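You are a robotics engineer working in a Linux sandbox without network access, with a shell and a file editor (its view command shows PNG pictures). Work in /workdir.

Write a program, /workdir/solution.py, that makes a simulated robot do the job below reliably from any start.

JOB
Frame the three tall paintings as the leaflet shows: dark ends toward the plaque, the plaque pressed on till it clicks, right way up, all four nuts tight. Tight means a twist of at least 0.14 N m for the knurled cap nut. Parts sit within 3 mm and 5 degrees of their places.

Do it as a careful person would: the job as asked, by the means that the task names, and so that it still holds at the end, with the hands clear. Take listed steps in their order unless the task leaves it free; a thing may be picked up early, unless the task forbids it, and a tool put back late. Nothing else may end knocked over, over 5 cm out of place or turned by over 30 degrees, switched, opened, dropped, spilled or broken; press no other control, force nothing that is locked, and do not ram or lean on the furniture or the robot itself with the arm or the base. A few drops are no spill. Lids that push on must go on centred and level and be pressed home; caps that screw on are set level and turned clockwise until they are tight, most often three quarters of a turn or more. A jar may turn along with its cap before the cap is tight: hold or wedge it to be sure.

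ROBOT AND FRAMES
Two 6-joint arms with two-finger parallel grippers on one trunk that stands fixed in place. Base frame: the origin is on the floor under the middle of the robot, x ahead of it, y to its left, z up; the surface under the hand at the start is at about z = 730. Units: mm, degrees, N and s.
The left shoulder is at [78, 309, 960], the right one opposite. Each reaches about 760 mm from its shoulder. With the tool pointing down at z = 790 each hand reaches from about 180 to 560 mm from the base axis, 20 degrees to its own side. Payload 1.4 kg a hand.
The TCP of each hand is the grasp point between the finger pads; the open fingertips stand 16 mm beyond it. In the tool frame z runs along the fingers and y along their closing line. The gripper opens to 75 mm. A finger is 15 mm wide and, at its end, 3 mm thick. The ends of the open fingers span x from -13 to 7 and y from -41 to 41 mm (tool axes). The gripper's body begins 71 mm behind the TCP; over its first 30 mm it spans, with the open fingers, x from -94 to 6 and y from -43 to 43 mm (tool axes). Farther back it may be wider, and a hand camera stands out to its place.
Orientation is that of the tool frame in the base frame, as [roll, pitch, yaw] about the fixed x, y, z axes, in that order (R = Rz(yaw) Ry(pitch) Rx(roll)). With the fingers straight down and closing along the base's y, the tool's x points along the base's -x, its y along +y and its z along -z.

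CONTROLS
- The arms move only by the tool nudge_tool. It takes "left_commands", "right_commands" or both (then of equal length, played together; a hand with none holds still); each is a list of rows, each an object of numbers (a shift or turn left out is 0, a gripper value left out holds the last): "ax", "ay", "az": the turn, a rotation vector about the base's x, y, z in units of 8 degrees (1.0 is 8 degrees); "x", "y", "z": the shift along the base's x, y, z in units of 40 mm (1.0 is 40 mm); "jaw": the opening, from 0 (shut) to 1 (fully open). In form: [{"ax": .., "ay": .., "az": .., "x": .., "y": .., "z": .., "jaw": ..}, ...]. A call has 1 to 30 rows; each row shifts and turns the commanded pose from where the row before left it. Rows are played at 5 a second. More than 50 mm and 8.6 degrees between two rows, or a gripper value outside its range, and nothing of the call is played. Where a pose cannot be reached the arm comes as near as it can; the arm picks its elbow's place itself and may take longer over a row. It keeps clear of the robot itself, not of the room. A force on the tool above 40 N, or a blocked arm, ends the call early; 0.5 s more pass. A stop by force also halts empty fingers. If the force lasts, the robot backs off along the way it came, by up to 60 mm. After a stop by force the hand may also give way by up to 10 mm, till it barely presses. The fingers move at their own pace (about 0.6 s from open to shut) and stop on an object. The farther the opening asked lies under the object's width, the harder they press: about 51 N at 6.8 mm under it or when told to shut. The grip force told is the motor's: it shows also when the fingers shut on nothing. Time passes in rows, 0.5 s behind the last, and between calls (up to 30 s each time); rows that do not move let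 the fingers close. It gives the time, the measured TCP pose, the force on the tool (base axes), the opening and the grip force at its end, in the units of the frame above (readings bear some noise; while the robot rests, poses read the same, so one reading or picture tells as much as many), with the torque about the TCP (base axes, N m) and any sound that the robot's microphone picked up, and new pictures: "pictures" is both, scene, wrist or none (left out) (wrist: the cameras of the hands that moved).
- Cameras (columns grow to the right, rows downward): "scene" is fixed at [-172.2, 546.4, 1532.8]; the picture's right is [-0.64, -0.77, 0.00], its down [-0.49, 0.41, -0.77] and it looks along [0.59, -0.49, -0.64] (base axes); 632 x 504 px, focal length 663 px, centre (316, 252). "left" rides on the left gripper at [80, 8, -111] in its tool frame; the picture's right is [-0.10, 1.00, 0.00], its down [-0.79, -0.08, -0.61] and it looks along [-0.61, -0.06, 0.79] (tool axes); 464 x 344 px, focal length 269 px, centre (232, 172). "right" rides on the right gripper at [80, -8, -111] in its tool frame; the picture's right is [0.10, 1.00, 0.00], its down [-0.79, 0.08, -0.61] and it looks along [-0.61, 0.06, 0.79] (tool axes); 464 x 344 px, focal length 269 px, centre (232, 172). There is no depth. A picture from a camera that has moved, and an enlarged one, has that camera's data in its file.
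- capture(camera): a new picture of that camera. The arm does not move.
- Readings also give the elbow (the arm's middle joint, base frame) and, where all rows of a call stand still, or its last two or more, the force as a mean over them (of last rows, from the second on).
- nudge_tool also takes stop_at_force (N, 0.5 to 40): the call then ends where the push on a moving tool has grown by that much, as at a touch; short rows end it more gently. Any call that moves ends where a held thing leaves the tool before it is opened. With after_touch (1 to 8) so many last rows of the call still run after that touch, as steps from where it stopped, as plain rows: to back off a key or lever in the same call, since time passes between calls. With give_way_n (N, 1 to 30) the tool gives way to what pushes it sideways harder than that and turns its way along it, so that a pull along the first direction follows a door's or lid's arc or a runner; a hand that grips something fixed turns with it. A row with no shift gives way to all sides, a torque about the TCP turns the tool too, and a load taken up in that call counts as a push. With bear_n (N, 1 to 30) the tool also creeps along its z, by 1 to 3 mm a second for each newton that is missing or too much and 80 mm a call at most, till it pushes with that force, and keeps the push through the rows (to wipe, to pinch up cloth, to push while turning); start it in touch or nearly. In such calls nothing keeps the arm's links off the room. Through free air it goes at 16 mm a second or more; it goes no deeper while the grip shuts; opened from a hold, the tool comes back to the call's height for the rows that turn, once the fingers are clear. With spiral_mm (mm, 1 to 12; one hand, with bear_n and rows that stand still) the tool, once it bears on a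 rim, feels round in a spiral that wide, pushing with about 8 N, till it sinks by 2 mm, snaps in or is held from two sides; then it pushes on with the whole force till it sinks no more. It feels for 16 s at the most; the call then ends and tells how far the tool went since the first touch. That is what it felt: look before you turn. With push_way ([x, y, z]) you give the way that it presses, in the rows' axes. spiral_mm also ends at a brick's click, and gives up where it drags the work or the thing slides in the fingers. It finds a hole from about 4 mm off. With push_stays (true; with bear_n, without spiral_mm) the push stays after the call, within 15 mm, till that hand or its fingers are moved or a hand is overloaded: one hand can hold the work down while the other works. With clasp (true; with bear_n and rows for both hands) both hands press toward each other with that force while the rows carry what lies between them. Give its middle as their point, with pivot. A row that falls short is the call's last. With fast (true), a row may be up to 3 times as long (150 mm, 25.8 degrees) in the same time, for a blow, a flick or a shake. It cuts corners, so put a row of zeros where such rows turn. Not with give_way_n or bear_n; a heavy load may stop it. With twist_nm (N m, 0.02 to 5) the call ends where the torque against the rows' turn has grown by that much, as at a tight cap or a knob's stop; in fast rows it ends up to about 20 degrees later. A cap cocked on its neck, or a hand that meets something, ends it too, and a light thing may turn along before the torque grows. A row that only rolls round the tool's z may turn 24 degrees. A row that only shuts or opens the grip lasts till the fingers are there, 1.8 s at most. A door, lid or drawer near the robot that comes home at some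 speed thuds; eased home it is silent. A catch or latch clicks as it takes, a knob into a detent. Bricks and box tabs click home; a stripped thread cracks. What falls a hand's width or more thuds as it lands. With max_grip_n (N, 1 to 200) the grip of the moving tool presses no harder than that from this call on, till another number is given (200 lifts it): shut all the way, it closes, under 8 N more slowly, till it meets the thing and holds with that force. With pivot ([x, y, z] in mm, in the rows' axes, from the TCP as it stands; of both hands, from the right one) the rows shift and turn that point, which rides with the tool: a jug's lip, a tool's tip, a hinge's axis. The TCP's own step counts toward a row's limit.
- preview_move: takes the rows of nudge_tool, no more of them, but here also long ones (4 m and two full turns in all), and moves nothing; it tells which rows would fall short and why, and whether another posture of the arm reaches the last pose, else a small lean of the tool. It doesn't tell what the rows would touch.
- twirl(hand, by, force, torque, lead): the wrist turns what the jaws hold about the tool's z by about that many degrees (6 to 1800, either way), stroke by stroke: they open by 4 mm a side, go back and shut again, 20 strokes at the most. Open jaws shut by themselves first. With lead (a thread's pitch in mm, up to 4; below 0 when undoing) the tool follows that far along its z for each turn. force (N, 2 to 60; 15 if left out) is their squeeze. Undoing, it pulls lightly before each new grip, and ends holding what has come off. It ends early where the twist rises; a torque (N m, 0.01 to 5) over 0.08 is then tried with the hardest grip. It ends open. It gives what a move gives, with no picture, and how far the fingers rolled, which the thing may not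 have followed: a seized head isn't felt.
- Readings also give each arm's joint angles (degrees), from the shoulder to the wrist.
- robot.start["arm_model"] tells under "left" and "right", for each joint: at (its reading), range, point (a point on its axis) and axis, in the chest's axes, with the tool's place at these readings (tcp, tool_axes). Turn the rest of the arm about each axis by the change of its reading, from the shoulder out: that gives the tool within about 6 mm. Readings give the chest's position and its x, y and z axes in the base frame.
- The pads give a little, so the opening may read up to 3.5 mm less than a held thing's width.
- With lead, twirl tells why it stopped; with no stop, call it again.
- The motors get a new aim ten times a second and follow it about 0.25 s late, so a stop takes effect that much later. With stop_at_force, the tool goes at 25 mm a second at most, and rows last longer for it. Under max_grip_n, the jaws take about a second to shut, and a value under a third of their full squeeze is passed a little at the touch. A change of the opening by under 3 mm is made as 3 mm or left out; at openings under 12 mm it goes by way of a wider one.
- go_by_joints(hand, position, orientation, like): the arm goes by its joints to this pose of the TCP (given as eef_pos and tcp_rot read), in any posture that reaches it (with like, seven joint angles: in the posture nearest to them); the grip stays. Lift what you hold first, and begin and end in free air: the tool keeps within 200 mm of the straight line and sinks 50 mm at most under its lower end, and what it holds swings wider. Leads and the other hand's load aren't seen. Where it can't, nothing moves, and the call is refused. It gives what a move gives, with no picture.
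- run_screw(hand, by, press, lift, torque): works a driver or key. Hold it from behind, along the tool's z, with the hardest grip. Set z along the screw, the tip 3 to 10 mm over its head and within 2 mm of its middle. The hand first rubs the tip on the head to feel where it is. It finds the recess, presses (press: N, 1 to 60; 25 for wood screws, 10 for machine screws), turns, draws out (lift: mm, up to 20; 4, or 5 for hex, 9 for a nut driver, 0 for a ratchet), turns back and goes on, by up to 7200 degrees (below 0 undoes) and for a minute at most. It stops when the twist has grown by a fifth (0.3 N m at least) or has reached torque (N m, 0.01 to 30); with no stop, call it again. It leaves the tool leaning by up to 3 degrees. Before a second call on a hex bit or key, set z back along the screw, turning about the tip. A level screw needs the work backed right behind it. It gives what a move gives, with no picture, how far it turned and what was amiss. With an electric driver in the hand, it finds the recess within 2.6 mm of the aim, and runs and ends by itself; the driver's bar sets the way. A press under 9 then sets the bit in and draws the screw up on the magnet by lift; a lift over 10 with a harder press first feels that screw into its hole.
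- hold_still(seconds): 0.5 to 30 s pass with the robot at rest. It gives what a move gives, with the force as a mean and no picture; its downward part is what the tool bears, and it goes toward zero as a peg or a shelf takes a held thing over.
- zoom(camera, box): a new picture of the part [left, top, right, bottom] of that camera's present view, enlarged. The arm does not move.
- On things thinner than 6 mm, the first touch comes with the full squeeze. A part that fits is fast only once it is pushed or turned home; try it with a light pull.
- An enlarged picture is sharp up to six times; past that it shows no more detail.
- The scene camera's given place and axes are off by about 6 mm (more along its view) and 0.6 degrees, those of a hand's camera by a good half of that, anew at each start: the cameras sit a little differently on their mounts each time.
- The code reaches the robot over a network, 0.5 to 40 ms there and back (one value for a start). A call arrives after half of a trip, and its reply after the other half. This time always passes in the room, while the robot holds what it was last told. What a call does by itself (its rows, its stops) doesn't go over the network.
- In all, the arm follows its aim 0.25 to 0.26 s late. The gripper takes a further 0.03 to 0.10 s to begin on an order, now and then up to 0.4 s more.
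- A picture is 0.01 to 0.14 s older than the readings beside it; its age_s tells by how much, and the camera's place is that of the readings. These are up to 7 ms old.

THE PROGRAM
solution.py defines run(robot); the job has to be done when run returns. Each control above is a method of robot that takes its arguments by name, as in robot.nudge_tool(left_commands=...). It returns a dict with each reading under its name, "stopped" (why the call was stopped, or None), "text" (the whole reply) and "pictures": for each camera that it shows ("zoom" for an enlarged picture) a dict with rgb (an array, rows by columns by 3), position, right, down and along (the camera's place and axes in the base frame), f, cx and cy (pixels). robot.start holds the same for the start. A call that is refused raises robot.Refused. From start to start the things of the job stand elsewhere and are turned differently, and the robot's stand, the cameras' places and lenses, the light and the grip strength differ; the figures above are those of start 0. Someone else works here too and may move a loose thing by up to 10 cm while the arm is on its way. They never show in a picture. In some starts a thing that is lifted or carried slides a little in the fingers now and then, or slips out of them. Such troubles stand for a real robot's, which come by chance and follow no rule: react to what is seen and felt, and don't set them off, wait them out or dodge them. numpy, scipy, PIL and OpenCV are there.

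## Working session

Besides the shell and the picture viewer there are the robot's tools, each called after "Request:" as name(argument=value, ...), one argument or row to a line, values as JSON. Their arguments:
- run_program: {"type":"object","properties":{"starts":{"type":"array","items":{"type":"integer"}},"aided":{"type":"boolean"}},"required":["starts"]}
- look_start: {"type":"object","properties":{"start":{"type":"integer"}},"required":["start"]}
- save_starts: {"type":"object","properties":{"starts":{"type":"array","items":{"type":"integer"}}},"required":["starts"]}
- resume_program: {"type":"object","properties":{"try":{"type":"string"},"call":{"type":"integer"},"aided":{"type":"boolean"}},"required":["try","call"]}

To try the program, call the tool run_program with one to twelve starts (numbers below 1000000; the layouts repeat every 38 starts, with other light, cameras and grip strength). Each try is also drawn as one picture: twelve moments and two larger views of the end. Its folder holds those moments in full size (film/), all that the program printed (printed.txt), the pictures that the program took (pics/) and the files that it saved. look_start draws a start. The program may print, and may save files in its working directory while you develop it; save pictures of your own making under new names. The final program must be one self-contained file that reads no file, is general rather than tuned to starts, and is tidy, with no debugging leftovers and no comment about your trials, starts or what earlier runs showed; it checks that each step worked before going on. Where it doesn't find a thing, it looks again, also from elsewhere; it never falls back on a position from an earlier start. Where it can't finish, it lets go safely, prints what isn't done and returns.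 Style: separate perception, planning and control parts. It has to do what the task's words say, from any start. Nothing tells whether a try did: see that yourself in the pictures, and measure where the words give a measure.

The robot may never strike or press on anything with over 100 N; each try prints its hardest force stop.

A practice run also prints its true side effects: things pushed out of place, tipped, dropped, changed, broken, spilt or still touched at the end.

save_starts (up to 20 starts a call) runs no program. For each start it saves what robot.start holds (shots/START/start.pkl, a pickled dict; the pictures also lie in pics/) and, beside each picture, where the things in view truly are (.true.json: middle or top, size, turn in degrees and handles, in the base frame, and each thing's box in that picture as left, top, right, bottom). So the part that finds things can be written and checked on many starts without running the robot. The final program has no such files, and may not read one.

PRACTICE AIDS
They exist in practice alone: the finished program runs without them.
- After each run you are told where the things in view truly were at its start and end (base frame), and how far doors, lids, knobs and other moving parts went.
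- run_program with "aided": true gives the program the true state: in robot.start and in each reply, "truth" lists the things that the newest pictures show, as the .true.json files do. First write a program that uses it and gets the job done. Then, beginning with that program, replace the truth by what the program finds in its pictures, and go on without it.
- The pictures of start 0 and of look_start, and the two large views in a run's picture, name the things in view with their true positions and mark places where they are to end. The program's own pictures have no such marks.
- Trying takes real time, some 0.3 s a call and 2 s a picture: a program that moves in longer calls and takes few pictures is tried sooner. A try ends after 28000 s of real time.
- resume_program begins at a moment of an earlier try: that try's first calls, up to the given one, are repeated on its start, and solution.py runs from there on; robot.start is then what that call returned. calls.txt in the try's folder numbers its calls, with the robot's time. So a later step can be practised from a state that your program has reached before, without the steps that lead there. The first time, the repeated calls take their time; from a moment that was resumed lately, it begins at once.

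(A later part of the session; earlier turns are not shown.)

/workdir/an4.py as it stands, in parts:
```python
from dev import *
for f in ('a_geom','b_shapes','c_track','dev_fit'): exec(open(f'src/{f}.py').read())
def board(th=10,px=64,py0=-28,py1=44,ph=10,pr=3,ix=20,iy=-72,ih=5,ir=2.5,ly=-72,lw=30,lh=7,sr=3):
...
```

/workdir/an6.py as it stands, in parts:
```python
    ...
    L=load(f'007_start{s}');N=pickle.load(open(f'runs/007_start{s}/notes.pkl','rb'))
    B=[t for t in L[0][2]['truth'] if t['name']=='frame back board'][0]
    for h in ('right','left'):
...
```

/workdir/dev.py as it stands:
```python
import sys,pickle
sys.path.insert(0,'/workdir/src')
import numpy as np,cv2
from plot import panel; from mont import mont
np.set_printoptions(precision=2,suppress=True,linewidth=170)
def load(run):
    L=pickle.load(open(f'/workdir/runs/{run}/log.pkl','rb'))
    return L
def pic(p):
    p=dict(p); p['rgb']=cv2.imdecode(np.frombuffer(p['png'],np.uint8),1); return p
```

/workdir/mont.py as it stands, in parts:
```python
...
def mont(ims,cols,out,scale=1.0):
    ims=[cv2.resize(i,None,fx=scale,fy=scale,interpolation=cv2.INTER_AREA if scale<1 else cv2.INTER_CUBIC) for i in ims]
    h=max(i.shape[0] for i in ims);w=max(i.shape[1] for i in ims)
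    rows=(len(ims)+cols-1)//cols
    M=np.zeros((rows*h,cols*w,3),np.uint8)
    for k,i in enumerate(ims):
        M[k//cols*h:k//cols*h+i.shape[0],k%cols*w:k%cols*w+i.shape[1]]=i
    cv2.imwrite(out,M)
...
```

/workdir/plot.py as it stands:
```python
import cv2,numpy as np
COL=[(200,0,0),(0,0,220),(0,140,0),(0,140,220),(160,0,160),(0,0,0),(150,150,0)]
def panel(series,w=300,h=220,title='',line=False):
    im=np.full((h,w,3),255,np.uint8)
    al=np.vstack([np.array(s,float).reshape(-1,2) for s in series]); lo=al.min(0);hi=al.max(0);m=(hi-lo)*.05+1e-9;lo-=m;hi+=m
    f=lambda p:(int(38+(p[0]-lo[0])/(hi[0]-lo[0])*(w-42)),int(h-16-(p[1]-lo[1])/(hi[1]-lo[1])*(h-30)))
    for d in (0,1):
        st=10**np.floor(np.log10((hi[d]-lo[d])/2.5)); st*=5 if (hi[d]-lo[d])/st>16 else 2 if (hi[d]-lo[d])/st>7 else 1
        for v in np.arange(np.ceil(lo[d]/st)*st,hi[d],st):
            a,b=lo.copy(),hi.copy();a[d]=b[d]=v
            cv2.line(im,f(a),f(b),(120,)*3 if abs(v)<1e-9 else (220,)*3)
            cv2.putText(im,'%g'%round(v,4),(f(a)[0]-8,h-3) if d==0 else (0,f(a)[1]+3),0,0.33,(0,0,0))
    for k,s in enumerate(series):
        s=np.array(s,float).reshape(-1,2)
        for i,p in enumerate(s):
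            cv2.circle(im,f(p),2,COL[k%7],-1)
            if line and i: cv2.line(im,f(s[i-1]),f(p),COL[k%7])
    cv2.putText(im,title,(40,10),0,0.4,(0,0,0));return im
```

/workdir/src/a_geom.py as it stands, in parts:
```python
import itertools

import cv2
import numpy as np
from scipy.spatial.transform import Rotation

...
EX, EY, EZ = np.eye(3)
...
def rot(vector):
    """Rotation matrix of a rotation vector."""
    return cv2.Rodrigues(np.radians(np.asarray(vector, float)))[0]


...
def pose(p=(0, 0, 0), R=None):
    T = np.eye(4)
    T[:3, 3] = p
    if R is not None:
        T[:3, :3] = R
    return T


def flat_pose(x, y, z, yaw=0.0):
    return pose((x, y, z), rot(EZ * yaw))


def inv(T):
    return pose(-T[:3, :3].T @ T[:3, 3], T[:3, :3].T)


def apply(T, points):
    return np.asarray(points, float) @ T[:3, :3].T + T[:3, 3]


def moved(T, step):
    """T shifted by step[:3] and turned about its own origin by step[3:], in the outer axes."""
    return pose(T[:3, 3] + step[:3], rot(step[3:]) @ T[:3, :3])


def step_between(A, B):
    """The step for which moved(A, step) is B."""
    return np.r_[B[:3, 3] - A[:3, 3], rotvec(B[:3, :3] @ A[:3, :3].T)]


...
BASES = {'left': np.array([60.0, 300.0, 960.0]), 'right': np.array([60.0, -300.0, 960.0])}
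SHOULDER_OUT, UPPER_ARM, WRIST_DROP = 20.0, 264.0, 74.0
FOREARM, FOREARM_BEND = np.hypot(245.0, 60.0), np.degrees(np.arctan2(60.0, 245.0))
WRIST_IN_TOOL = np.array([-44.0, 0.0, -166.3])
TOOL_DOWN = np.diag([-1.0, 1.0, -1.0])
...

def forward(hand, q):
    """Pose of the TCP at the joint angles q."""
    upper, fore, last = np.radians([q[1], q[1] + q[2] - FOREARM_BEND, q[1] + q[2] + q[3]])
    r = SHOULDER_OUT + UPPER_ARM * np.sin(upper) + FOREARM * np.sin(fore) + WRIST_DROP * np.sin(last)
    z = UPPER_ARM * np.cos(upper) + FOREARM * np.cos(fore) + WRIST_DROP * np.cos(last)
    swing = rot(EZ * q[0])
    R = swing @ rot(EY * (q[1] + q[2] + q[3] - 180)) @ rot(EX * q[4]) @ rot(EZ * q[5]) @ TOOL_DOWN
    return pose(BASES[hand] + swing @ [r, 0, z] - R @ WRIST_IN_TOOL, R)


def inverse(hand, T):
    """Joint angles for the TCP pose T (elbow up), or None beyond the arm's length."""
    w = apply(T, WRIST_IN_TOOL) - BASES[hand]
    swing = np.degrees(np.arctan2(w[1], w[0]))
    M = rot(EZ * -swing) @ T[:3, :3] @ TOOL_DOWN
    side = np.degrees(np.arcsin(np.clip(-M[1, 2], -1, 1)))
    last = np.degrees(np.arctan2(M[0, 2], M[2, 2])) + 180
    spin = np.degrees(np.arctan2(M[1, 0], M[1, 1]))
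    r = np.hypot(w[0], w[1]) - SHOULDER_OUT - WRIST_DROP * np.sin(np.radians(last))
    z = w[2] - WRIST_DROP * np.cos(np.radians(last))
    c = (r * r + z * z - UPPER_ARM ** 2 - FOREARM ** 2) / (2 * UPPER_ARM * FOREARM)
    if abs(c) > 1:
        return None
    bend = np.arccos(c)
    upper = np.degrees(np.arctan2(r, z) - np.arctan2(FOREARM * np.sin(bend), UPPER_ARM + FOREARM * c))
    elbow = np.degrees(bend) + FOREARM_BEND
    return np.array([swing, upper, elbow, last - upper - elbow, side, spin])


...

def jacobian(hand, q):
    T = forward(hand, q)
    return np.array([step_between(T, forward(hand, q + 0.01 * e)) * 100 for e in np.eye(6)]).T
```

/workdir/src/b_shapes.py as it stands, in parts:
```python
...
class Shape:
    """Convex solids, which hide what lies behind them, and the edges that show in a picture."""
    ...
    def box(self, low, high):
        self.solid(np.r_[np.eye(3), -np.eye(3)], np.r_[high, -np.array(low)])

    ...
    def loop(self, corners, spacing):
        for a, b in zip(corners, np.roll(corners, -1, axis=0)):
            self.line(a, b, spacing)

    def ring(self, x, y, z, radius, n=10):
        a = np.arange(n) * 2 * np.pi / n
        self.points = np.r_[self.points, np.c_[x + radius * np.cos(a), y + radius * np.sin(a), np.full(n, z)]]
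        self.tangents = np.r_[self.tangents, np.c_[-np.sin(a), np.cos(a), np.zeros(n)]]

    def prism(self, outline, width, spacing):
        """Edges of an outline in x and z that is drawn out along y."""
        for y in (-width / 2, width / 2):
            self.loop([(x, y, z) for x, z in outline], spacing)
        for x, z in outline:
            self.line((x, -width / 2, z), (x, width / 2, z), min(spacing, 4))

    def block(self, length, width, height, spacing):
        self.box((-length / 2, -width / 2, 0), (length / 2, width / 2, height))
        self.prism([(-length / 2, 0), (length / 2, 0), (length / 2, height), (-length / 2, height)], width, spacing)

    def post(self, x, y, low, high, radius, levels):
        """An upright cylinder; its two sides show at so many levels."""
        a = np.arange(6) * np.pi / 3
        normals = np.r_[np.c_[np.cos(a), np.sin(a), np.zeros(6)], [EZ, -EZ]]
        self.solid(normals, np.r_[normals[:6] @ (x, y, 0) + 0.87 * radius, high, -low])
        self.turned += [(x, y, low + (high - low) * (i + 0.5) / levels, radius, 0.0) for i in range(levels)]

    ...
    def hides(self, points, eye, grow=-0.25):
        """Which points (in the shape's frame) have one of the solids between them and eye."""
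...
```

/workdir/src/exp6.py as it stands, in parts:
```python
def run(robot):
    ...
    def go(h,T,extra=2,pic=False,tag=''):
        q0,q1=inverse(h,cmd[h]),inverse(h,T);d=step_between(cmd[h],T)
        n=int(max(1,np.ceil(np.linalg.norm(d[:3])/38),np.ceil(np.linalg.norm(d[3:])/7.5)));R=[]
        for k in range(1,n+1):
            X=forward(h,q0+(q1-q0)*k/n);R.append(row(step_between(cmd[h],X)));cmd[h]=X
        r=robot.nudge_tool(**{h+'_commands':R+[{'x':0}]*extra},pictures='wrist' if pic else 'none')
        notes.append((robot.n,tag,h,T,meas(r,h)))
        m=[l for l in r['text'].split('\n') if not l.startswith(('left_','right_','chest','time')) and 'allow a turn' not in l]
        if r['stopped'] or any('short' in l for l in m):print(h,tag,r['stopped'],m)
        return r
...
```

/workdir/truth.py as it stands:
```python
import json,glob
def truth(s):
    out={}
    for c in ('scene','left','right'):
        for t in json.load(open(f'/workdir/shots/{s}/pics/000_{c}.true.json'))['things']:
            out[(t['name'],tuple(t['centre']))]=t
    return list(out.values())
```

View /workdir/v/a.png

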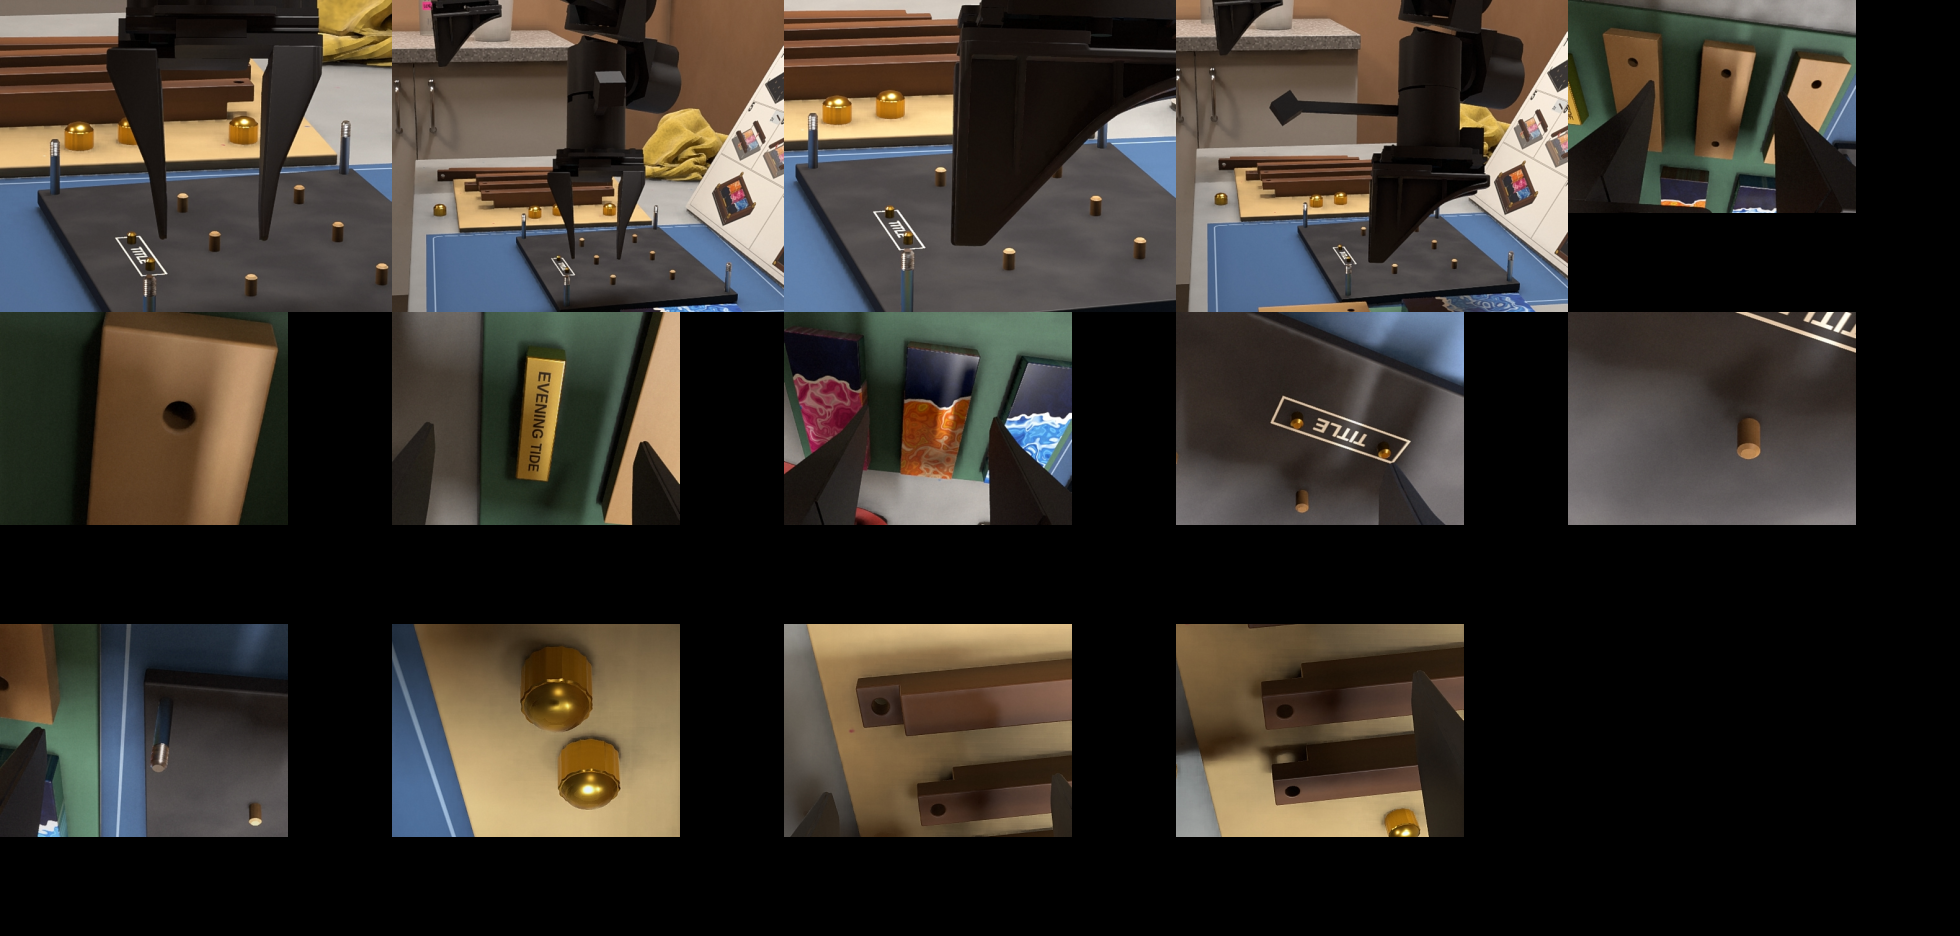

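```bash
cd /workdir; python3 - <<'EOF'
s=open('src/b_shapes.py').read()
s+='''
    def corners(self):
        return (np.array(list(itertools.product((-0.5, 0.5), (-0.5, 0.5), (0, 1)))) * self.size)


TABLE_Z, TRAY_TOP, BOARD_TOP = 730.0, 8.0, 10.0
COLUMNS, PEG_ROWS, PEG_TOP = (-64, 0, 64), (-25, 45), 20.0
PLAQUE_Y, PIN_TOP = -66.0, 17.0
STUD_X, STUD_Y, STUD_TOP = 110.0, 90.0, 44.0


def board_shape():
    shape = Shape((238, 198, BOARD_TOP))
    shape.box((-119, -99, 0), (119, 99, BOARD_TOP))
    shape.prism([(-119, 2), (119, 2), (119, BOARD_TOP), (-119, BOARD_TOP)], 198, 6)
    for x, y in itertools.product(COLUMNS, PEG_ROWS):
        shape.post(x, y, BOARD_TOP, PEG_TOP - 1, 3.0, 3)
        shape.ring(x, y, PEG_TOP - 0.5, 2.6, 8)
    for x, y in itertools.product((-STUD_X, STUD_X), (-STUD_Y, STUD_Y)):
        shape.post(x, y, BOARD_TOP, STUD_TOP - 1, 2.75, 9)
        shape.ring(x, y, STUD_TOP - 0.5, 2.4, 8)
    for x in (-20, 20):
        shape.post(x, PLAQUE_Y, BOARD_TOP, PIN_TOP - 1.5, 2.4, 2)
    for a, b in ((28.3, 5.6), (29.7, 7.0)):
        shape.loop([(x, PLAQUE_Y + y, BOARD_TOP) for x, y in ((-a, -b), (a, -b), (a, b), (-a, b))], 6)
    return shape


def block_shape(size, spacing, holes=()):
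    shape = Shape(size)
    shape.block(*size, spacing)
    for x in holes:
        shape.ring(x, 0, size[2], 3.45, 12)
    return shape


def rail_shape(length, tabs_low):
    shape = Shape((length, 18, 24))
    end, lap = length / 2, length / 2 - 18.5
    full, cut = (0, 24) if tabs_low else (24, 0)
    shape.box((-lap, -9, 0), (lap, 9, 24))
    shape.box((-end, -9, min(full, 12)), (end, 9, max(full, 12)))
    half = [(end, full), (end, 12), (lap, 12), (lap, cut)]
    shape.prism(half + [(-x, z) for x, z in half[::-1]], 18, 5)
    for x in (9 - end, end - 9):
        shape.ring(x, 0, max(full, 12), 3.85, 12)
        shape.ring(x, 0, min(full, 12), 3.85, 12)
    return shape


def nut_shape():
    shape = Shape((19, 19, 16))
    shape.post(0, 0, 0, 11, 9.5, 5)
    shape.ring(0, 0, 0, 9.5, 24)
    shape.ring(0, 0, 0, 3.0, 10)
    shape.ring(0, 0, 11, 9.5, 24)
    for a in np.radians(np.arange(10, 90, 10)):
        shape.turned.append((0, 0, 11 + 5 * np.sin(a), 8.7 * np.cos(a), -8.7 / 5 * np.tan(a)))
    return shape


PAINTING = block_shape((120, 50, 16), 4)
SHAPES = {'board': board_shape(), 'cleat': block_shape((106, 36, 14), 4, (-35, 35)),
          'orange painting': PAINTING, 'pink painting': PAINTING, 'blue painting': PAINTING,
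          'plaque': block_shape((60, 16, 14), 3), 'long rail': rail_shape(238, True),
          'short rail': rail_shape(198, False), 'nut': nut_shape()}

# The hand, in its tool frame. A finger's sections: height over the tip, back edge, thickness.
FINGER_TIP, FINGER_FRONT, FULL_OPENING = 16.0, 7.0, 75.0
FINGER_SECTIONS = np.array([(0, -7.5, 3.0), (30, -37.5, 8.5), (50, -57.5, 15.0), (68, -94.0, 21.0), (88, -94.0, 21.0)])
PALM = np.array(list(itertools.product((-94, 8), (-50, 50), (-68, -101))))
HAND_BULK = np.array(list(itertools.product((-94, 6), (-75, 75), (-71, -150)))
                     + list(itertools.product((102,), (-20, 20), (-100, -134))))


def finger_sections(opening):
    """For each of the two fingers, the corners of its sections."""
    return np.array([[[(x, side * (opening / 2 + y), FINGER_TIP - up) for x in (back, FINGER_FRONT) for y in (0, thick)]
                      for up, back, thick in FINGER_SECTIONS] for side in (-1, 1)])


def camera_in_tool(hand):
    side = 1 if hand == 'left' else -1
    R = rot(EZ * 5.6 * side) @ rot(EY * -37.7) @ rot(EZ * 90)
    return pose(rot(EZ * 5.6 * side) @ (80.8, -0.4 * side, -110.7), R)
'''
open('src/b_shapes.py','w').write(s)
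EOF
cat > src/c_track.py <<'EOF'


# ======================================================================
# Perception: fitting a shape's edges to pictures
# ======================================================================


class View:
    """A wrist picture with the arm's state when it was taken. World.aim gives it its camera pose, T."""

    def __init__(self, hand, picture, joints, lag, opening):
        self.hand, self.joints, self.lag = hand, joints, lag
        self.rgb = np.asarray(picture['rgb'], np.float32)
        self.f, self.centre = picture['f'], np.array([picture['cx'], picture['cy']]) - 0.5
        self.size = np.array(self.rgb.shape[1::-1])
        self.T = camera_in_tool(hand)
        self.clear = np.ones(self.rgb.shape[:2], np.uint8)
        fingers = finger_sections(opening)
        for piece in [PALM] + [finger[k:k + 2].reshape(-1, 3) for finger in fingers for k in range(len(finger) - 1)]:
            cv2.fillConvexPoly(self.clear, cv2.convexHull(self.project(piece)[0].round().astype(np.int32)), 0)
        self.clear = cv2.erode(self.clear, np.ones((15, 15)))

    def project(self, points):
        c = (points - self.T[:3, 3]) @ self.T[:3, :3]
        return self.centre + self.f * c[..., :2] / np.maximum(c[..., 2:], 1.0), c[..., 2]

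    def shows(self, points):
        """Which points lie inside the picture and not behind the hand."""
        uv, depth = self.project(points)
        inside = ((uv >= 3) & (uv <= self.size - 4)).all(axis=-1) & (depth > 30)
        pixel = np.clip(uv, 0, self.size - 1).round().astype(int)
        return inside & (self.clear[pixel[..., 1], pixel[..., 0]] > 0)

    def sample(self, uv, image=None):
        uv = np.asarray(uv, np.float32)
        return cv2.remap(self.rgb if image is None else image, uv[..., 0], uv[..., 1], cv2.INTER_LINEAR,
                         borderMode=cv2.BORDER_REPLICATE)


def edge_candidates(view, uv, normal, reach, keep=4):
    """Offsets (pixels along normal) and strengths of the colour edges near the points uv."""
    steps = np.arange(-reach - 2, reach + 3)
    line = uv[:, None] + steps[:, None] * normal[:, None]
    tangent = (normal @ [[0, 1], [-1, 0]])[:, None]
    strips = [view.sample(line + k * tangent) for k in (-2, -1, 0, 1, 2)]
    profile = sum(strips) / 5
    across = np.linalg.norm(profile[:, 2:] - profile[:, :-2], axis=2) / 2
    along = np.linalg.norm(strips[4] + strips[3] - strips[1] - strips[0], axis=2)[:, 2:-2] / 6
    before, here, after = across[:, :-2], across[:, 1:-1], across[:, 2:]
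    floor = 2.0 + 0.035 * np.linalg.norm(profile, axis=2)[:, 2:-2]
    strength = np.where((here > before) & (here >= after), here ** 2 / (here ** 2 + floor ** 2 + 6 * along ** 2), 0)
    offset = steps[2:-2] + 0.5 * (before - after) / np.minimum(before - 2 * here + after, -1e-6)
    best = np.argsort(-strength, axis=1)[:, :keep]
    return np.take_along_axis(offset, best, 1), np.take_along_axis(strength, best, 1)


def unhidden(view, points, bodies):
    """Which points the view shows past the bodies, a list of (shape, pose)."""
    shown = view.shows(points)
    for shape, T in bodies:
        if shown.any():
            back = inv(T)
            shown[shown] = ~shape.hides(apply(back, points[shown]), apply(back, view.T[:3, 3]))
    return shown


def visible_edges(view, shape, T, others):
    """Pixels and picture normals of the shape's edge points, and how far a step of T moves them along these."""
    points, tangents = shape.edges(apply(inv(T), view.T[:3, 3]))
    points, tangents = apply(T, points), tangents @ T[:3, :3].T
    uv, depth = view.project(points)
    run = view.project(points + 0.1 * tangents)[0] - uv
    length = np.linalg.norm(run, axis=1)
    keep = unhidden(view, points, [(shape, T)] + others) & (length * depth > 0.02 * view.f)
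    normal = (run[keep] / length[keep, None]) @ [[0, -1], [1, 0]]
    slope = np.c_[normal, -(normal * (uv[keep] - view.centre)).sum(1) / view.f]
    gradient = slope * (view.f / depth[keep, None]) @ view.T[:3, :3].T
    return uv[keep], normal, np.c_[gradient, np.radians(np.cross(points[keep] - T[:3, 3], gradient))]


def settle(J, offset, strength, steps, pull, info, widths):
    """Moves each trial step towards the nearest agreement with the edges, through ever narrower tolerances."""
    outer = (J[:, :, None] * J[:, None]).reshape(len(J), 36)
    for width in widths:
        miss = offset[None] - (steps @ J.T)[:, :, None]
        share = strength * np.exp(-0.5 * (miss / width) ** 2)
        total = share.sum(2)
        weight = 0.5 / (total + 0.15) / width ** 2
        H = ((total * weight) @ outer).reshape(-1, 6, 6) + info
        b = ((share * miss).sum(2) * weight) @ J - (steps + pull) @ info
        steps = steps + np.linalg.solve(H, b[..., None])[..., 0]
    miss = offset[None] - (steps @ J.T)[:, :, None]
    return steps, (strength * np.exp(-0.5 * (miss / widths[-1]) ** 2)).max(2), H


class Fit(NamedTuple):
    T: np.ndarray
    cov: np.ndarray
    match: float
    count: int


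def fit_edges(views, shape, start, cov, others):
    """The pose near start, within about cov, at which the shape's edges lie on those in the views."""
    info, T = np.linalg.inv(cov), start
    for stage in range(3):
        edges = [(view, *visible_edges(view, shape, T, others)) for view in views]
        edges = [e for e in edges if len(e[1]) >= 6]
        if not edges:
            return Fit(start, cov, 0.0, 0)
        J = np.concatenate([e[3] for e in edges])
        doubt = np.sqrt(((J @ cov) * J).sum(1).max()) if stage == 0 else 0.0
        reach = int(np.clip(2.5 * doubt, 5, 45))
        found = [edge_candidates(view, uv, normal, reach, 4 if reach < 20 else 6) for view, uv, normal, _ in edges]
        offset, strength = (np.concatenate(part) for part in zip(*found))
        steps, widths = np.zeros((1, 6)), (1.5, 1, 1)
        if doubt > 1:
            trials = np.random.default_rng(0).multivariate_normal(np.zeros(6), cov, int(min(8 * doubt, 100)))
            steps, widths = np.r_[steps, trials], np.geomspace(np.clip(doubt / 2, 1.5, 6), 1.3, 8)
            few = slice(None, None, len(J) // 250 + 1)
            J, offset, strength = J[few], offset[few], strength[few]
        pull = step_between(start, T)
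        steps, match, H = settle(J, offset, strength, steps, pull, info, widths)
        best = (match.sum(1) - 0.5 * (((steps + pull) @ info) * (steps + pull)).sum(1)).argmax()
        T = moved(T, steps[best])
    return Fit(T, np.linalg.inv(H[best]), float(match[best].mean()), len(J))
EOF
cat > src/d_world.py <<'EOF'


# ======================================================================
# Perception: one Kalman filter over the errors of both arms and the poses of all things
# ======================================================================

BACKLASH = np.array([-0.16, -0.07, -0.02, -0.05, -0.10, -0.08])
SAG = np.array([0.0, 0.0, 0.0, 0.9, 0.5, 0.0])
OFFSET_SPREAD, SAG_SPREAD, BACKLASH_SPREAD = np.full(6, 2.0), np.array([0.01, 0.2, 0.3, 0.5, 0.3, 0.01]), np.full(6, 0.05)
SLACK_SPREAD = np.array([0.08, 0.08, 0.08, 0.1, 0.1, 0.1])
MOUNT_SPREAD = np.array([2.0, 2.0, 2.0, 0.3, 0.3, 0.3])


def lever(F, T):
    """Takes a step of the pose F into the step of the pose T that is fixed to it."""
    G = np.eye(6)
    G[:3, 3:] = np.radians(np.cross(np.eye(3), T[:3, 3] - F[:3, 3]).T)
    return G


def both(R):
    return np.kron(np.eye(2), R)


class Tool:
    """Where a hand truly is: its joints are off by fixed offsets, by sag, by backlash and by a rest."""

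    def __init__(self, hand, columns):
        self.hand, self.columns = hand, columns
        self.errors = np.array([np.zeros(6), SAG, BACKLASH, np.zeros(6)])
        self.joints, self.lag = np.zeros(6), np.zeros(6)

    def causes(self, q, lag):
        J = jacobian(self.hand, q)
        arm = forward(self.hand, q)[:3, :3] @ (-35, 0, -110)
        load = -(np.degrees(J[2]) + np.cross(J[3:].T, arm)[:, 2]) / 100
        return np.array([np.ones(6), load, np.clip(lag / 0.2, -1, 1), np.ones(6)]), J

    def true_pose(self, q, lag):
        return forward(self.hand, q + (self.errors * self.causes(q, lag)[0]).sum(0))

    def reading_for(self, T):
        """The joint readings at which the hand truly has the pose T, or None."""
        q = inverse(self.hand, T)
        return None if q is None else q - (self.errors * self.causes(q, np.zeros(6))[0])[:2].sum(0)

    def locate(self, n):
        causes, J = self.causes(self.joints, self.lag)
        G = np.zeros((6, n))
        G[:, self.columns] = np.hstack([J * cause for cause in causes])
        return forward(self.hand, self.joints + (self.errors * causes).sum(0)), G

    @property
    def T(self):
        return self.true_pose(self.joints, self.lag)

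    def correct(self, change):
        self.errors += change.reshape(4, 6)


class Frame:
    """A pose that hangs on a parent: a hand, the board or, for None, the room."""

    def __init__(self, parent, local, columns):
        self.parent, self.local, self.columns = parent, local, columns

    def locate(self, n):
        F, G = self.parent.locate(n) if self.parent else (np.eye(4), np.zeros((6, n)))
        T = F @ self.local
        G = lever(F, T) @ G
        G[:, self.columns] += both(F[:3, :3])
        return T, G

    @property
    def T(self):
        return self.parent.T @ self.local if self.parent else self.local

    def correct(self, change):
        self.local = moved(self.local, change)


class Thing(Frame):
    def __init__(self, kind, local, columns):
        super().__init__(None, local, columns)
        self.kind, self.shape = kind, SHAPES[kind]


class World:
    def __init__(self):
        self.cov = np.zeros((0, 0))
        spread = np.r_[OFFSET_SPREAD, SAG_SPREAD, BACKLASH_SPREAD, SLACK_SPREAD]
        self.tools = {hand: Tool(hand, self.allot(spread)) for hand in BASES}
        self.cameras = {hand: Frame(tool, camera_in_tool(hand), self.allot(MOUNT_SPREAD))
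                        for hand, tool in self.tools.items()}
        self.things = []

    def allot(self, spread):
        n = len(self.cov)
        self.cov = block_diag(self.cov, np.diag(np.square(spread)))
        return np.arange(n, len(self.cov))

    def forget(self, columns, cov):
        self.cov[columns], self.cov[:, columns] = 0, 0
        self.cov[np.ix_(columns, columns)] = cov

    def add(self, kind, T, spread):
        self.things.append(Thing(kind, T, self.allot(spread)))
        return self.things[-1]

    def put(self, thing, parent, local, spread):
        """Hangs thing on parent; spread is the doubt about its pose there, in its own axes."""
        thing.parent, thing.local = parent, local
        turn = both(local[:3, :3])
        self.forget(thing.columns, turn @ np.diag(np.square(spread)) @ turn.T)

    def loosen(self, thing, spread):
        turn = both(thing.local[:3, :3])
        self.cov[np.ix_(thing.columns, thing.columns)] += turn @ np.diag(np.square(spread)) @ turn.T

    def bodies(self, but=None):
        return [(thing.shape, thing.T) for thing in self.things if thing is not but]

    def aim(self, view):
        tool = self.tools[view.hand]
        view.T = tool.true_pose(view.joints, view.lag) @ self.cameras[view.hand].local
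        return view

    def enter(self, view):
        """Makes view the one that the next observations come from."""
        tool = self.tools[view.hand]
        tool.joints, tool.lag, tool.errors[3] = view.joints, view.lag, 0
        self.forget(tool.columns[18:], np.diag(SLACK_SPREAD ** 2))
        self.cov[tool.columns[:6], tool.columns[:6]] += 0.01 ** 2

    def observe(self, view, thing, least=0.4):
        """Fits thing in the entered view; a fit that matches at least so well corrects the filter."""
        n = len(self.cov)
        view.T, eye = self.cameras[view.hand].locate(n)
        T, G = thing.locate(n)
        G = G - lever(view.T, T) @ eye
        turn = np.degrees(0.25 / thing.shape.size[0])
        doubt = G @ self.cov @ G.T + np.diag(np.square([0.12, 0.12, 0.3, 2 * turn, 2 * turn, turn]))
        fit = fit_edges([view], thing.shape, T, doubt, self.bodies(thing))
        if fit.match >= least and fit.count >= 12:
            gain = self.cov @ G.T @ np.linalg.inv(doubt)
            self.cov = self.cov - gain @ (doubt - fit.cov) @ gain.T
            self.cov = (self.cov + self.cov.T) / 2
            change = gain @ step_between(T, fit.T)
            for part in [*self.tools.values(), *self.cameras.values(), *self.things]:
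                part.correct(change[part.columns])
        return fit
EOF
python3 - <<'EOF'
s=open('/workdir/src/a_geom.py').read()
s=s.replace("import itertools\n\nimport cv2\nimport numpy as np\n","import copy\nimport itertools\nfrom typing import NamedTuple\n\nimport cv2\nimport numpy as np\nfrom scipy.linalg import block_diag\n")
a=s.index('def forward(');b=s.index('def inverse(')
s=s[:a]+'''def joint_axes(hand, q):
    """A point on each joint's axis, the axes, and the TCP's orientation."""
    upper, fore, last = np.radians([q[1], q[1] + q[2] - FOREARM_BEND, q[1] + q[2] + q[3]])
    links = [(0, 0, 0), (SHOULDER_OUT, 0, 0)]
    links += [(length * np.sin(a), 0, length * np.cos(a))
              for length, a in ((UPPER_ARM, upper), (FOREARM, fore), (WRIST_DROP, last))]
    swing = rot(EZ * q[0])
    pitched = swing @ rot(EY * (q[1] + q[2] + q[3] - 180))
    rolled = pitched @ rot(EX * q[4])
    points = BASES[hand] + np.cumsum(links + [(0, 0, 0)], axis=0) @ swing.T
    axes = np.array([EZ, swing[:, 1], swing[:, 1], swing[:, 1], pitched[:, 0], rolled[:, 2]])
    return points, axes, rolled @ rot(EZ * q[5]) @ TOOL_DOWN


def forward(hand, q):
    """Pose of the TCP at the joint angles q."""
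    points, _, R = joint_axes(hand, q)
    return pose(points[5] - R @ WRIST_IN_TOOL, R)


'''+s[b:]
a=s.index('def jacobian(')
s=s[:a]+'''def jacobian(hand, q):
    """The TCP's step for one degree of each joint, in columns."""
    points, axes, R = joint_axes(hand, q)
    return np.c_[np.radians(np.cross(axes, points[5] - R @ WRIST_IN_TOOL - points)), axes].T
'''
open('/workdir/src/a_geom.py','w').write(s)
EOF
cat > devp.py <<'EOF'
import os
os.environ['OPENBLAS_NUM_THREADS']='1';os.environ['OMP_NUM_THREADS']='1'
from dev import *
from truth import truth
import time
for f in ('a_geom','b_shapes','c_track','d_world','e_find'):
    if os.path.exists(f'/workdir/src/{f}.py'): exec(compile(open(f'/workdir/src/{f}.py').read(),f'/workdir/src/{f}.py','exec'))
KIND={'frame back board':'board','mounting cleat':'cleat','tall orange painting':'orange painting','tall pink painting':'pink painting','tall blue painting':'blue painting','title plaque':'plaque','long frame rail':'long rail','short frame rail':'short rail','knurled cap nut':'nut'}
SET=[0,1,2,9,14,17,19,27,29,32,34,35]
def survey(s):
    L=load(f'011_start{s}');N=pickle.load(open(f'/workdir/runs/011_start{s}/notes.pkl','rb'))
    return [View(h,pic(L[n][2]['pictures'][h]),inverse(h,m),inverse(h,c)-inverse(h,m),75) for n,t,h,c,m in N if t=='survey']
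def true_things(s):
    out=[]
    for t in truth(s%38):
        if t['name'] in KIND:
            k=KIND[t['name']];c=np.array(t['centre']);h=22 if k=='board' else SHAPES[k].size[2]/2
            out.append((k,flat_pose(c[0],c[1],c[2]-h,t['yaw']),t.get('tilt',0)))
    return out
def show(view,bodies,scale=1.5,mask=True):
    im=cv2.resize((255*(view.rgb[...,::-1]/255)**.75).astype(np.uint8),None,fx=scale,fy=scale,interpolation=cv2.INTER_CUBIC)
    for i,(S,T) in enumerate(bodies):
        uv,n,J=visible_edges(view,S,T,bodies[:i]+bodies[i+1:])
        if not len(uv):continue
        o,st=edge_candidates(view,uv,n,3);m=(st*np.exp(-.5*o**2)).max(1)
        for u,k in zip(uv,m): cv2.circle(im,tuple(((u+0.5)*scale*16-8).astype(int)),14,(0,255,0) if k>0.3 else (0,0,255),-1,cv2.LINE_AA,4)
    if mask: cv2.drawContours(im,[(c*scale).astype(int) for c in cv2.findContours(1-view.clear,0,1)[0]],-1,(255,255,0),1)
    return im
EOF
cat > an13.py <<'EOF'
from devp import *
q=np.array([20,30,80,60,10,30.]);print(np.abs(jacobian('left',q)-np.array([step_between(forward('left',q),forward('left',q+.001*e))*1000 for e in np.eye(6)]).T).max(), inverse('left',forward('left',q)))
print(camera_in_tool('left')[:3].ravel().round(3))
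for s in SET:
    V=survey(s);W=World();TT=true_things(s);t0=time.time()
    B=W.add('board',[T for k,T,t in TT if k=='board'][0],[1,1,.1,.05,.05,.5])
    order=sorted(V,key=lambda v:-len(visible_edges(W.aim(v),B.shape,B.T,[])[0]))
    out=[]
    for v in order:
        W.enter(v);f=W.observe(v,B)
        if f.count:out.append(f'{v.hand[0]}{f.count}:{f.match:.2f}')
    print(s,' '.join(out),round(time.time()-t0,1))
    for k,T,tilt in TT:
        if k!='board' and tilt<3: W.add(k,T,[.5,.5,.2,.1,.1,.5])
    M={}
    for v in V:
        W.enter(v)
        for t in W.things:
            f=W.observe(v,t)
            if f.count>=12:M.setdefault(t.kind,[]).append(f.match)
    print('   ',' '.join(f'{k[:6]} {np.min(m):.2f}/{np.median(m):.2f}' for k,m in M.items()),round(time.time()-t0,1))
    pickle.dump(W,open(f'/tmp/W{s}.pkl','wb'))
    if s==19: mont([show(W.aim(V[i]),W.bodies(),1.4) for i in (0,4,10,14,18,19)],3,'v/a.png')
EOF
python3 an13.py
```

```text
5.790000113137239e-05 [20. 30. 80. 60. 10. 30.]
[  -0.1    -0.79   -0.61   80.45    0.99   -0.08   -0.06    7.49    0.     -0.61    0.79 -110.7 ]
0 l367:0.69 r318:0.56 l313:0.64 l278:0.68 r255:0.58 r257:0.65 r218:0.57 r208:0.76 r223:0.66 r186:0.66 r165:0.68 l143:0.64 l118:0.68 r98:0.82 r85:0.78 l74:0.74 0.2
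    board 0.56/0.67 cleat 0.02/0.06 orange 0.04/0.20 pink p 0.11/0.13 blue p 0.05/0.22 plaque 0.55/0.62 nut 0.39/0.59 short  0.58/0.75 long r 0.37/0.63 1.4
1 l375:0.60 r345:0.77 r397:0.69 l333:0.66 r268:0.70 r247:0.69 l249:0.66 l220:0.70 l220:0.63 r141:0.80 r153:0.72 l139:0.77 r58:0.68 l52:0.91 0.2
    cleat 0.01/0.03 orange 0.13/0.20 pink p 0.01/0.16 blue p 0.10/0.25 plaque 0.26/0.63 board 0.59/0.69 long r 0.43/0.69 short  0.47/0.72 nut 0.11/0.58 1.5
2 r394:0.75 l326:0.79 r354:0.71 l303:0.69 l272:0.75 l241:0.76 r219:0.77 l231:0.74 r186:0.74 r147:0.73 l94:0.56 r50:0.93 r65:0.56 l62:0.78 l32:0.77 l43:0.87 0.2
    cleat 0.02/0.10 orange 0.14/0.23 blue p 0.03/0.24 pink p 0.08/0.15 plaque 0.51/0.59 board 0.56/0.75 short  0.60/0.77 long r 0.59/0.79 nut 0.04/0.66 1.3
9 l414:0.74 r351:0.65 l264:0.72 r282:0.75 r259:0.82 r250:0.78 l254:0.71 r218:0.73 r137:0.78 l110:0.83 l108:0.69 r91:0.37 l102:0.73 r115:0.75 r78:0.40 r44:0.83 0.2
    board 0.33/0.73 cleat 0.02/0.07 pink p 0.09/0.14 blue p 0.03/0.13 plaque 0.44/0.49 orange 0.09/0.30 nut 0.39/0.70 short  0.68/0.80 long r 0.64/0.80 1.3
14 l407:0.62 l349:0.60 r386:0.79 r392:0.72 r377:0.80 r292:0.69 r247:0.73 l193:0.57 l167:0.34 l157:0.65 r109:0.79 r108:0.73 l57:0.15 r26:0.80 0.2
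    cleat 0.02/0.09 blue p 0.08/0.17 plaque 0.25/0.74 orange 0.08/0.14 pink p 0.05/0.10 board 0.14/0.70 nut 0.08/0.57 long r 0.15/0.68 short  0.17/0.62 1.2
17 l383:0.77 r335:0.73 r371:0.68 l292:0.79 l306:0.69 l296:0.67 r254:0.74 r209:0.40 l244:0.71 r182:0.66 l108:0.66 l45:0.80 r39:0.75 r45:0.66 l47:0.51 l50:0.58 0.2
    cleat 0.01/0.06 orange 0.06/0.20 blue p 0.07/0.29 pink p 0.06/0.10 plaque 0.56/0.62 board 0.49/0.70 long r 0.10/0.77 short  0.11/0.65 nut 0.11/0.56 1.5
19 l363:0.63 r357:0.72 l282:0.70 r284:0.70 r276:0.68 r253:0.69 l223:0.67 r178:0.70 r190:0.82 r153:0.72 r147:0.76 l86:0.72 l52:0.83 r35:0.91 0.2
    board 0.63/0.71 cleat 0.02/0.06 orange 0.10/0.15 pink p 0.02/0.07 blue p 0.04/0.13 plaque 0.11/0.19 nut 0.31/0.67 short  0.25/0.76 long r 0.21/0.69 1.1
27 r392:0.73 r366:0.66 l367:0.70 l391:0.65 r354:0.74 r297:0.77 r231:0.73 l227:0.64 r166:0.70 l145:0.74 r171:0.74 r116:0.92 l126:0.89 r85:0.82 l101:0.67 r60:0.94 0.2
    board 0.64/0.74 cleat 0.01/0.10 pink p 0.11/0.16 blue p 0.01/0.12 plaque 0.52/0.58 orange 0.07/0.16 nut 0.37/0.69 short  0.12/0.75 1.2
29 l416:0.73 r360:0.71 l375:0.75 r369:0.67 l270:0.72 r246:0.77 r210:0.75 r205:0.75 l223:0.77 l162:0.72 l149:0.81 r112:0.83 l91:0.75 r29:0.96 0.2
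    cleat 0.02/0.06 orange 0.12/0.19 pink p 0.03/0.10 blue p 0.05/0.19 plaque 0.57/0.64 board 0.68/0.75 short  0.63/0.78 long r 0.71/0.80 nut 0.31/0.70 1.2
32 r409:0.73 r364:0.73 l342:0.73 l351:0.70 l330:0.70 l324:0.79 r240:0.72 l239:0.67 l181:0.75 l127:0.68 r94:0.80 r102:0.90 r119:0.76 l17:0.40 0.2
    orange 0.07/0.21 cleat 0.01/0.05 pink p 0.10/0.19 plaque 0.41/0.62 board 0.39/0.73 blue p 0.06/0.17 short  0.63/0.81 long r 0.69/0.81 nut 0.08/0.59 1.3
34 r413:0.75 l351:0.78 r357:0.75 r369:0.66 l258:0.76 r265:0.73 r233:0.74 r177:0.68 l133:0.73 l162:0.75 r124:0.90 l127:0.33 r118:0.84 r84:0.75 l17:0.04 r29:0.92 0.2
    board 0.07/0.74 cleat 0.02/0.08 blue p 0.03/0.17 plaque 0.05/0.63 orange 0.13/0.19 pink p 0.02/0.13 nut 0.36/0.66 short  0.23/0.76 long r 0.20/0.75 1.3
35 l436:0.71 l381:0.77 r364:0.75 r323:0.76 r317:0.72 r304:0.76 r268:0.70 l296:0.70 l186:0.74 l221:0.72 r112:0.82 r113:0.82 l90:0.85 l46:0.95 0.2
    cleat 0.01/0.05 blue p 0.07/0.16 plaque 0.70/0.80 orange 0.07/0.14 pink p 0.02/0.09 board 0.68/0.75 nut 0.17/0.70 long r 0.32/0.75 short  0.11/0.72 1.4
```

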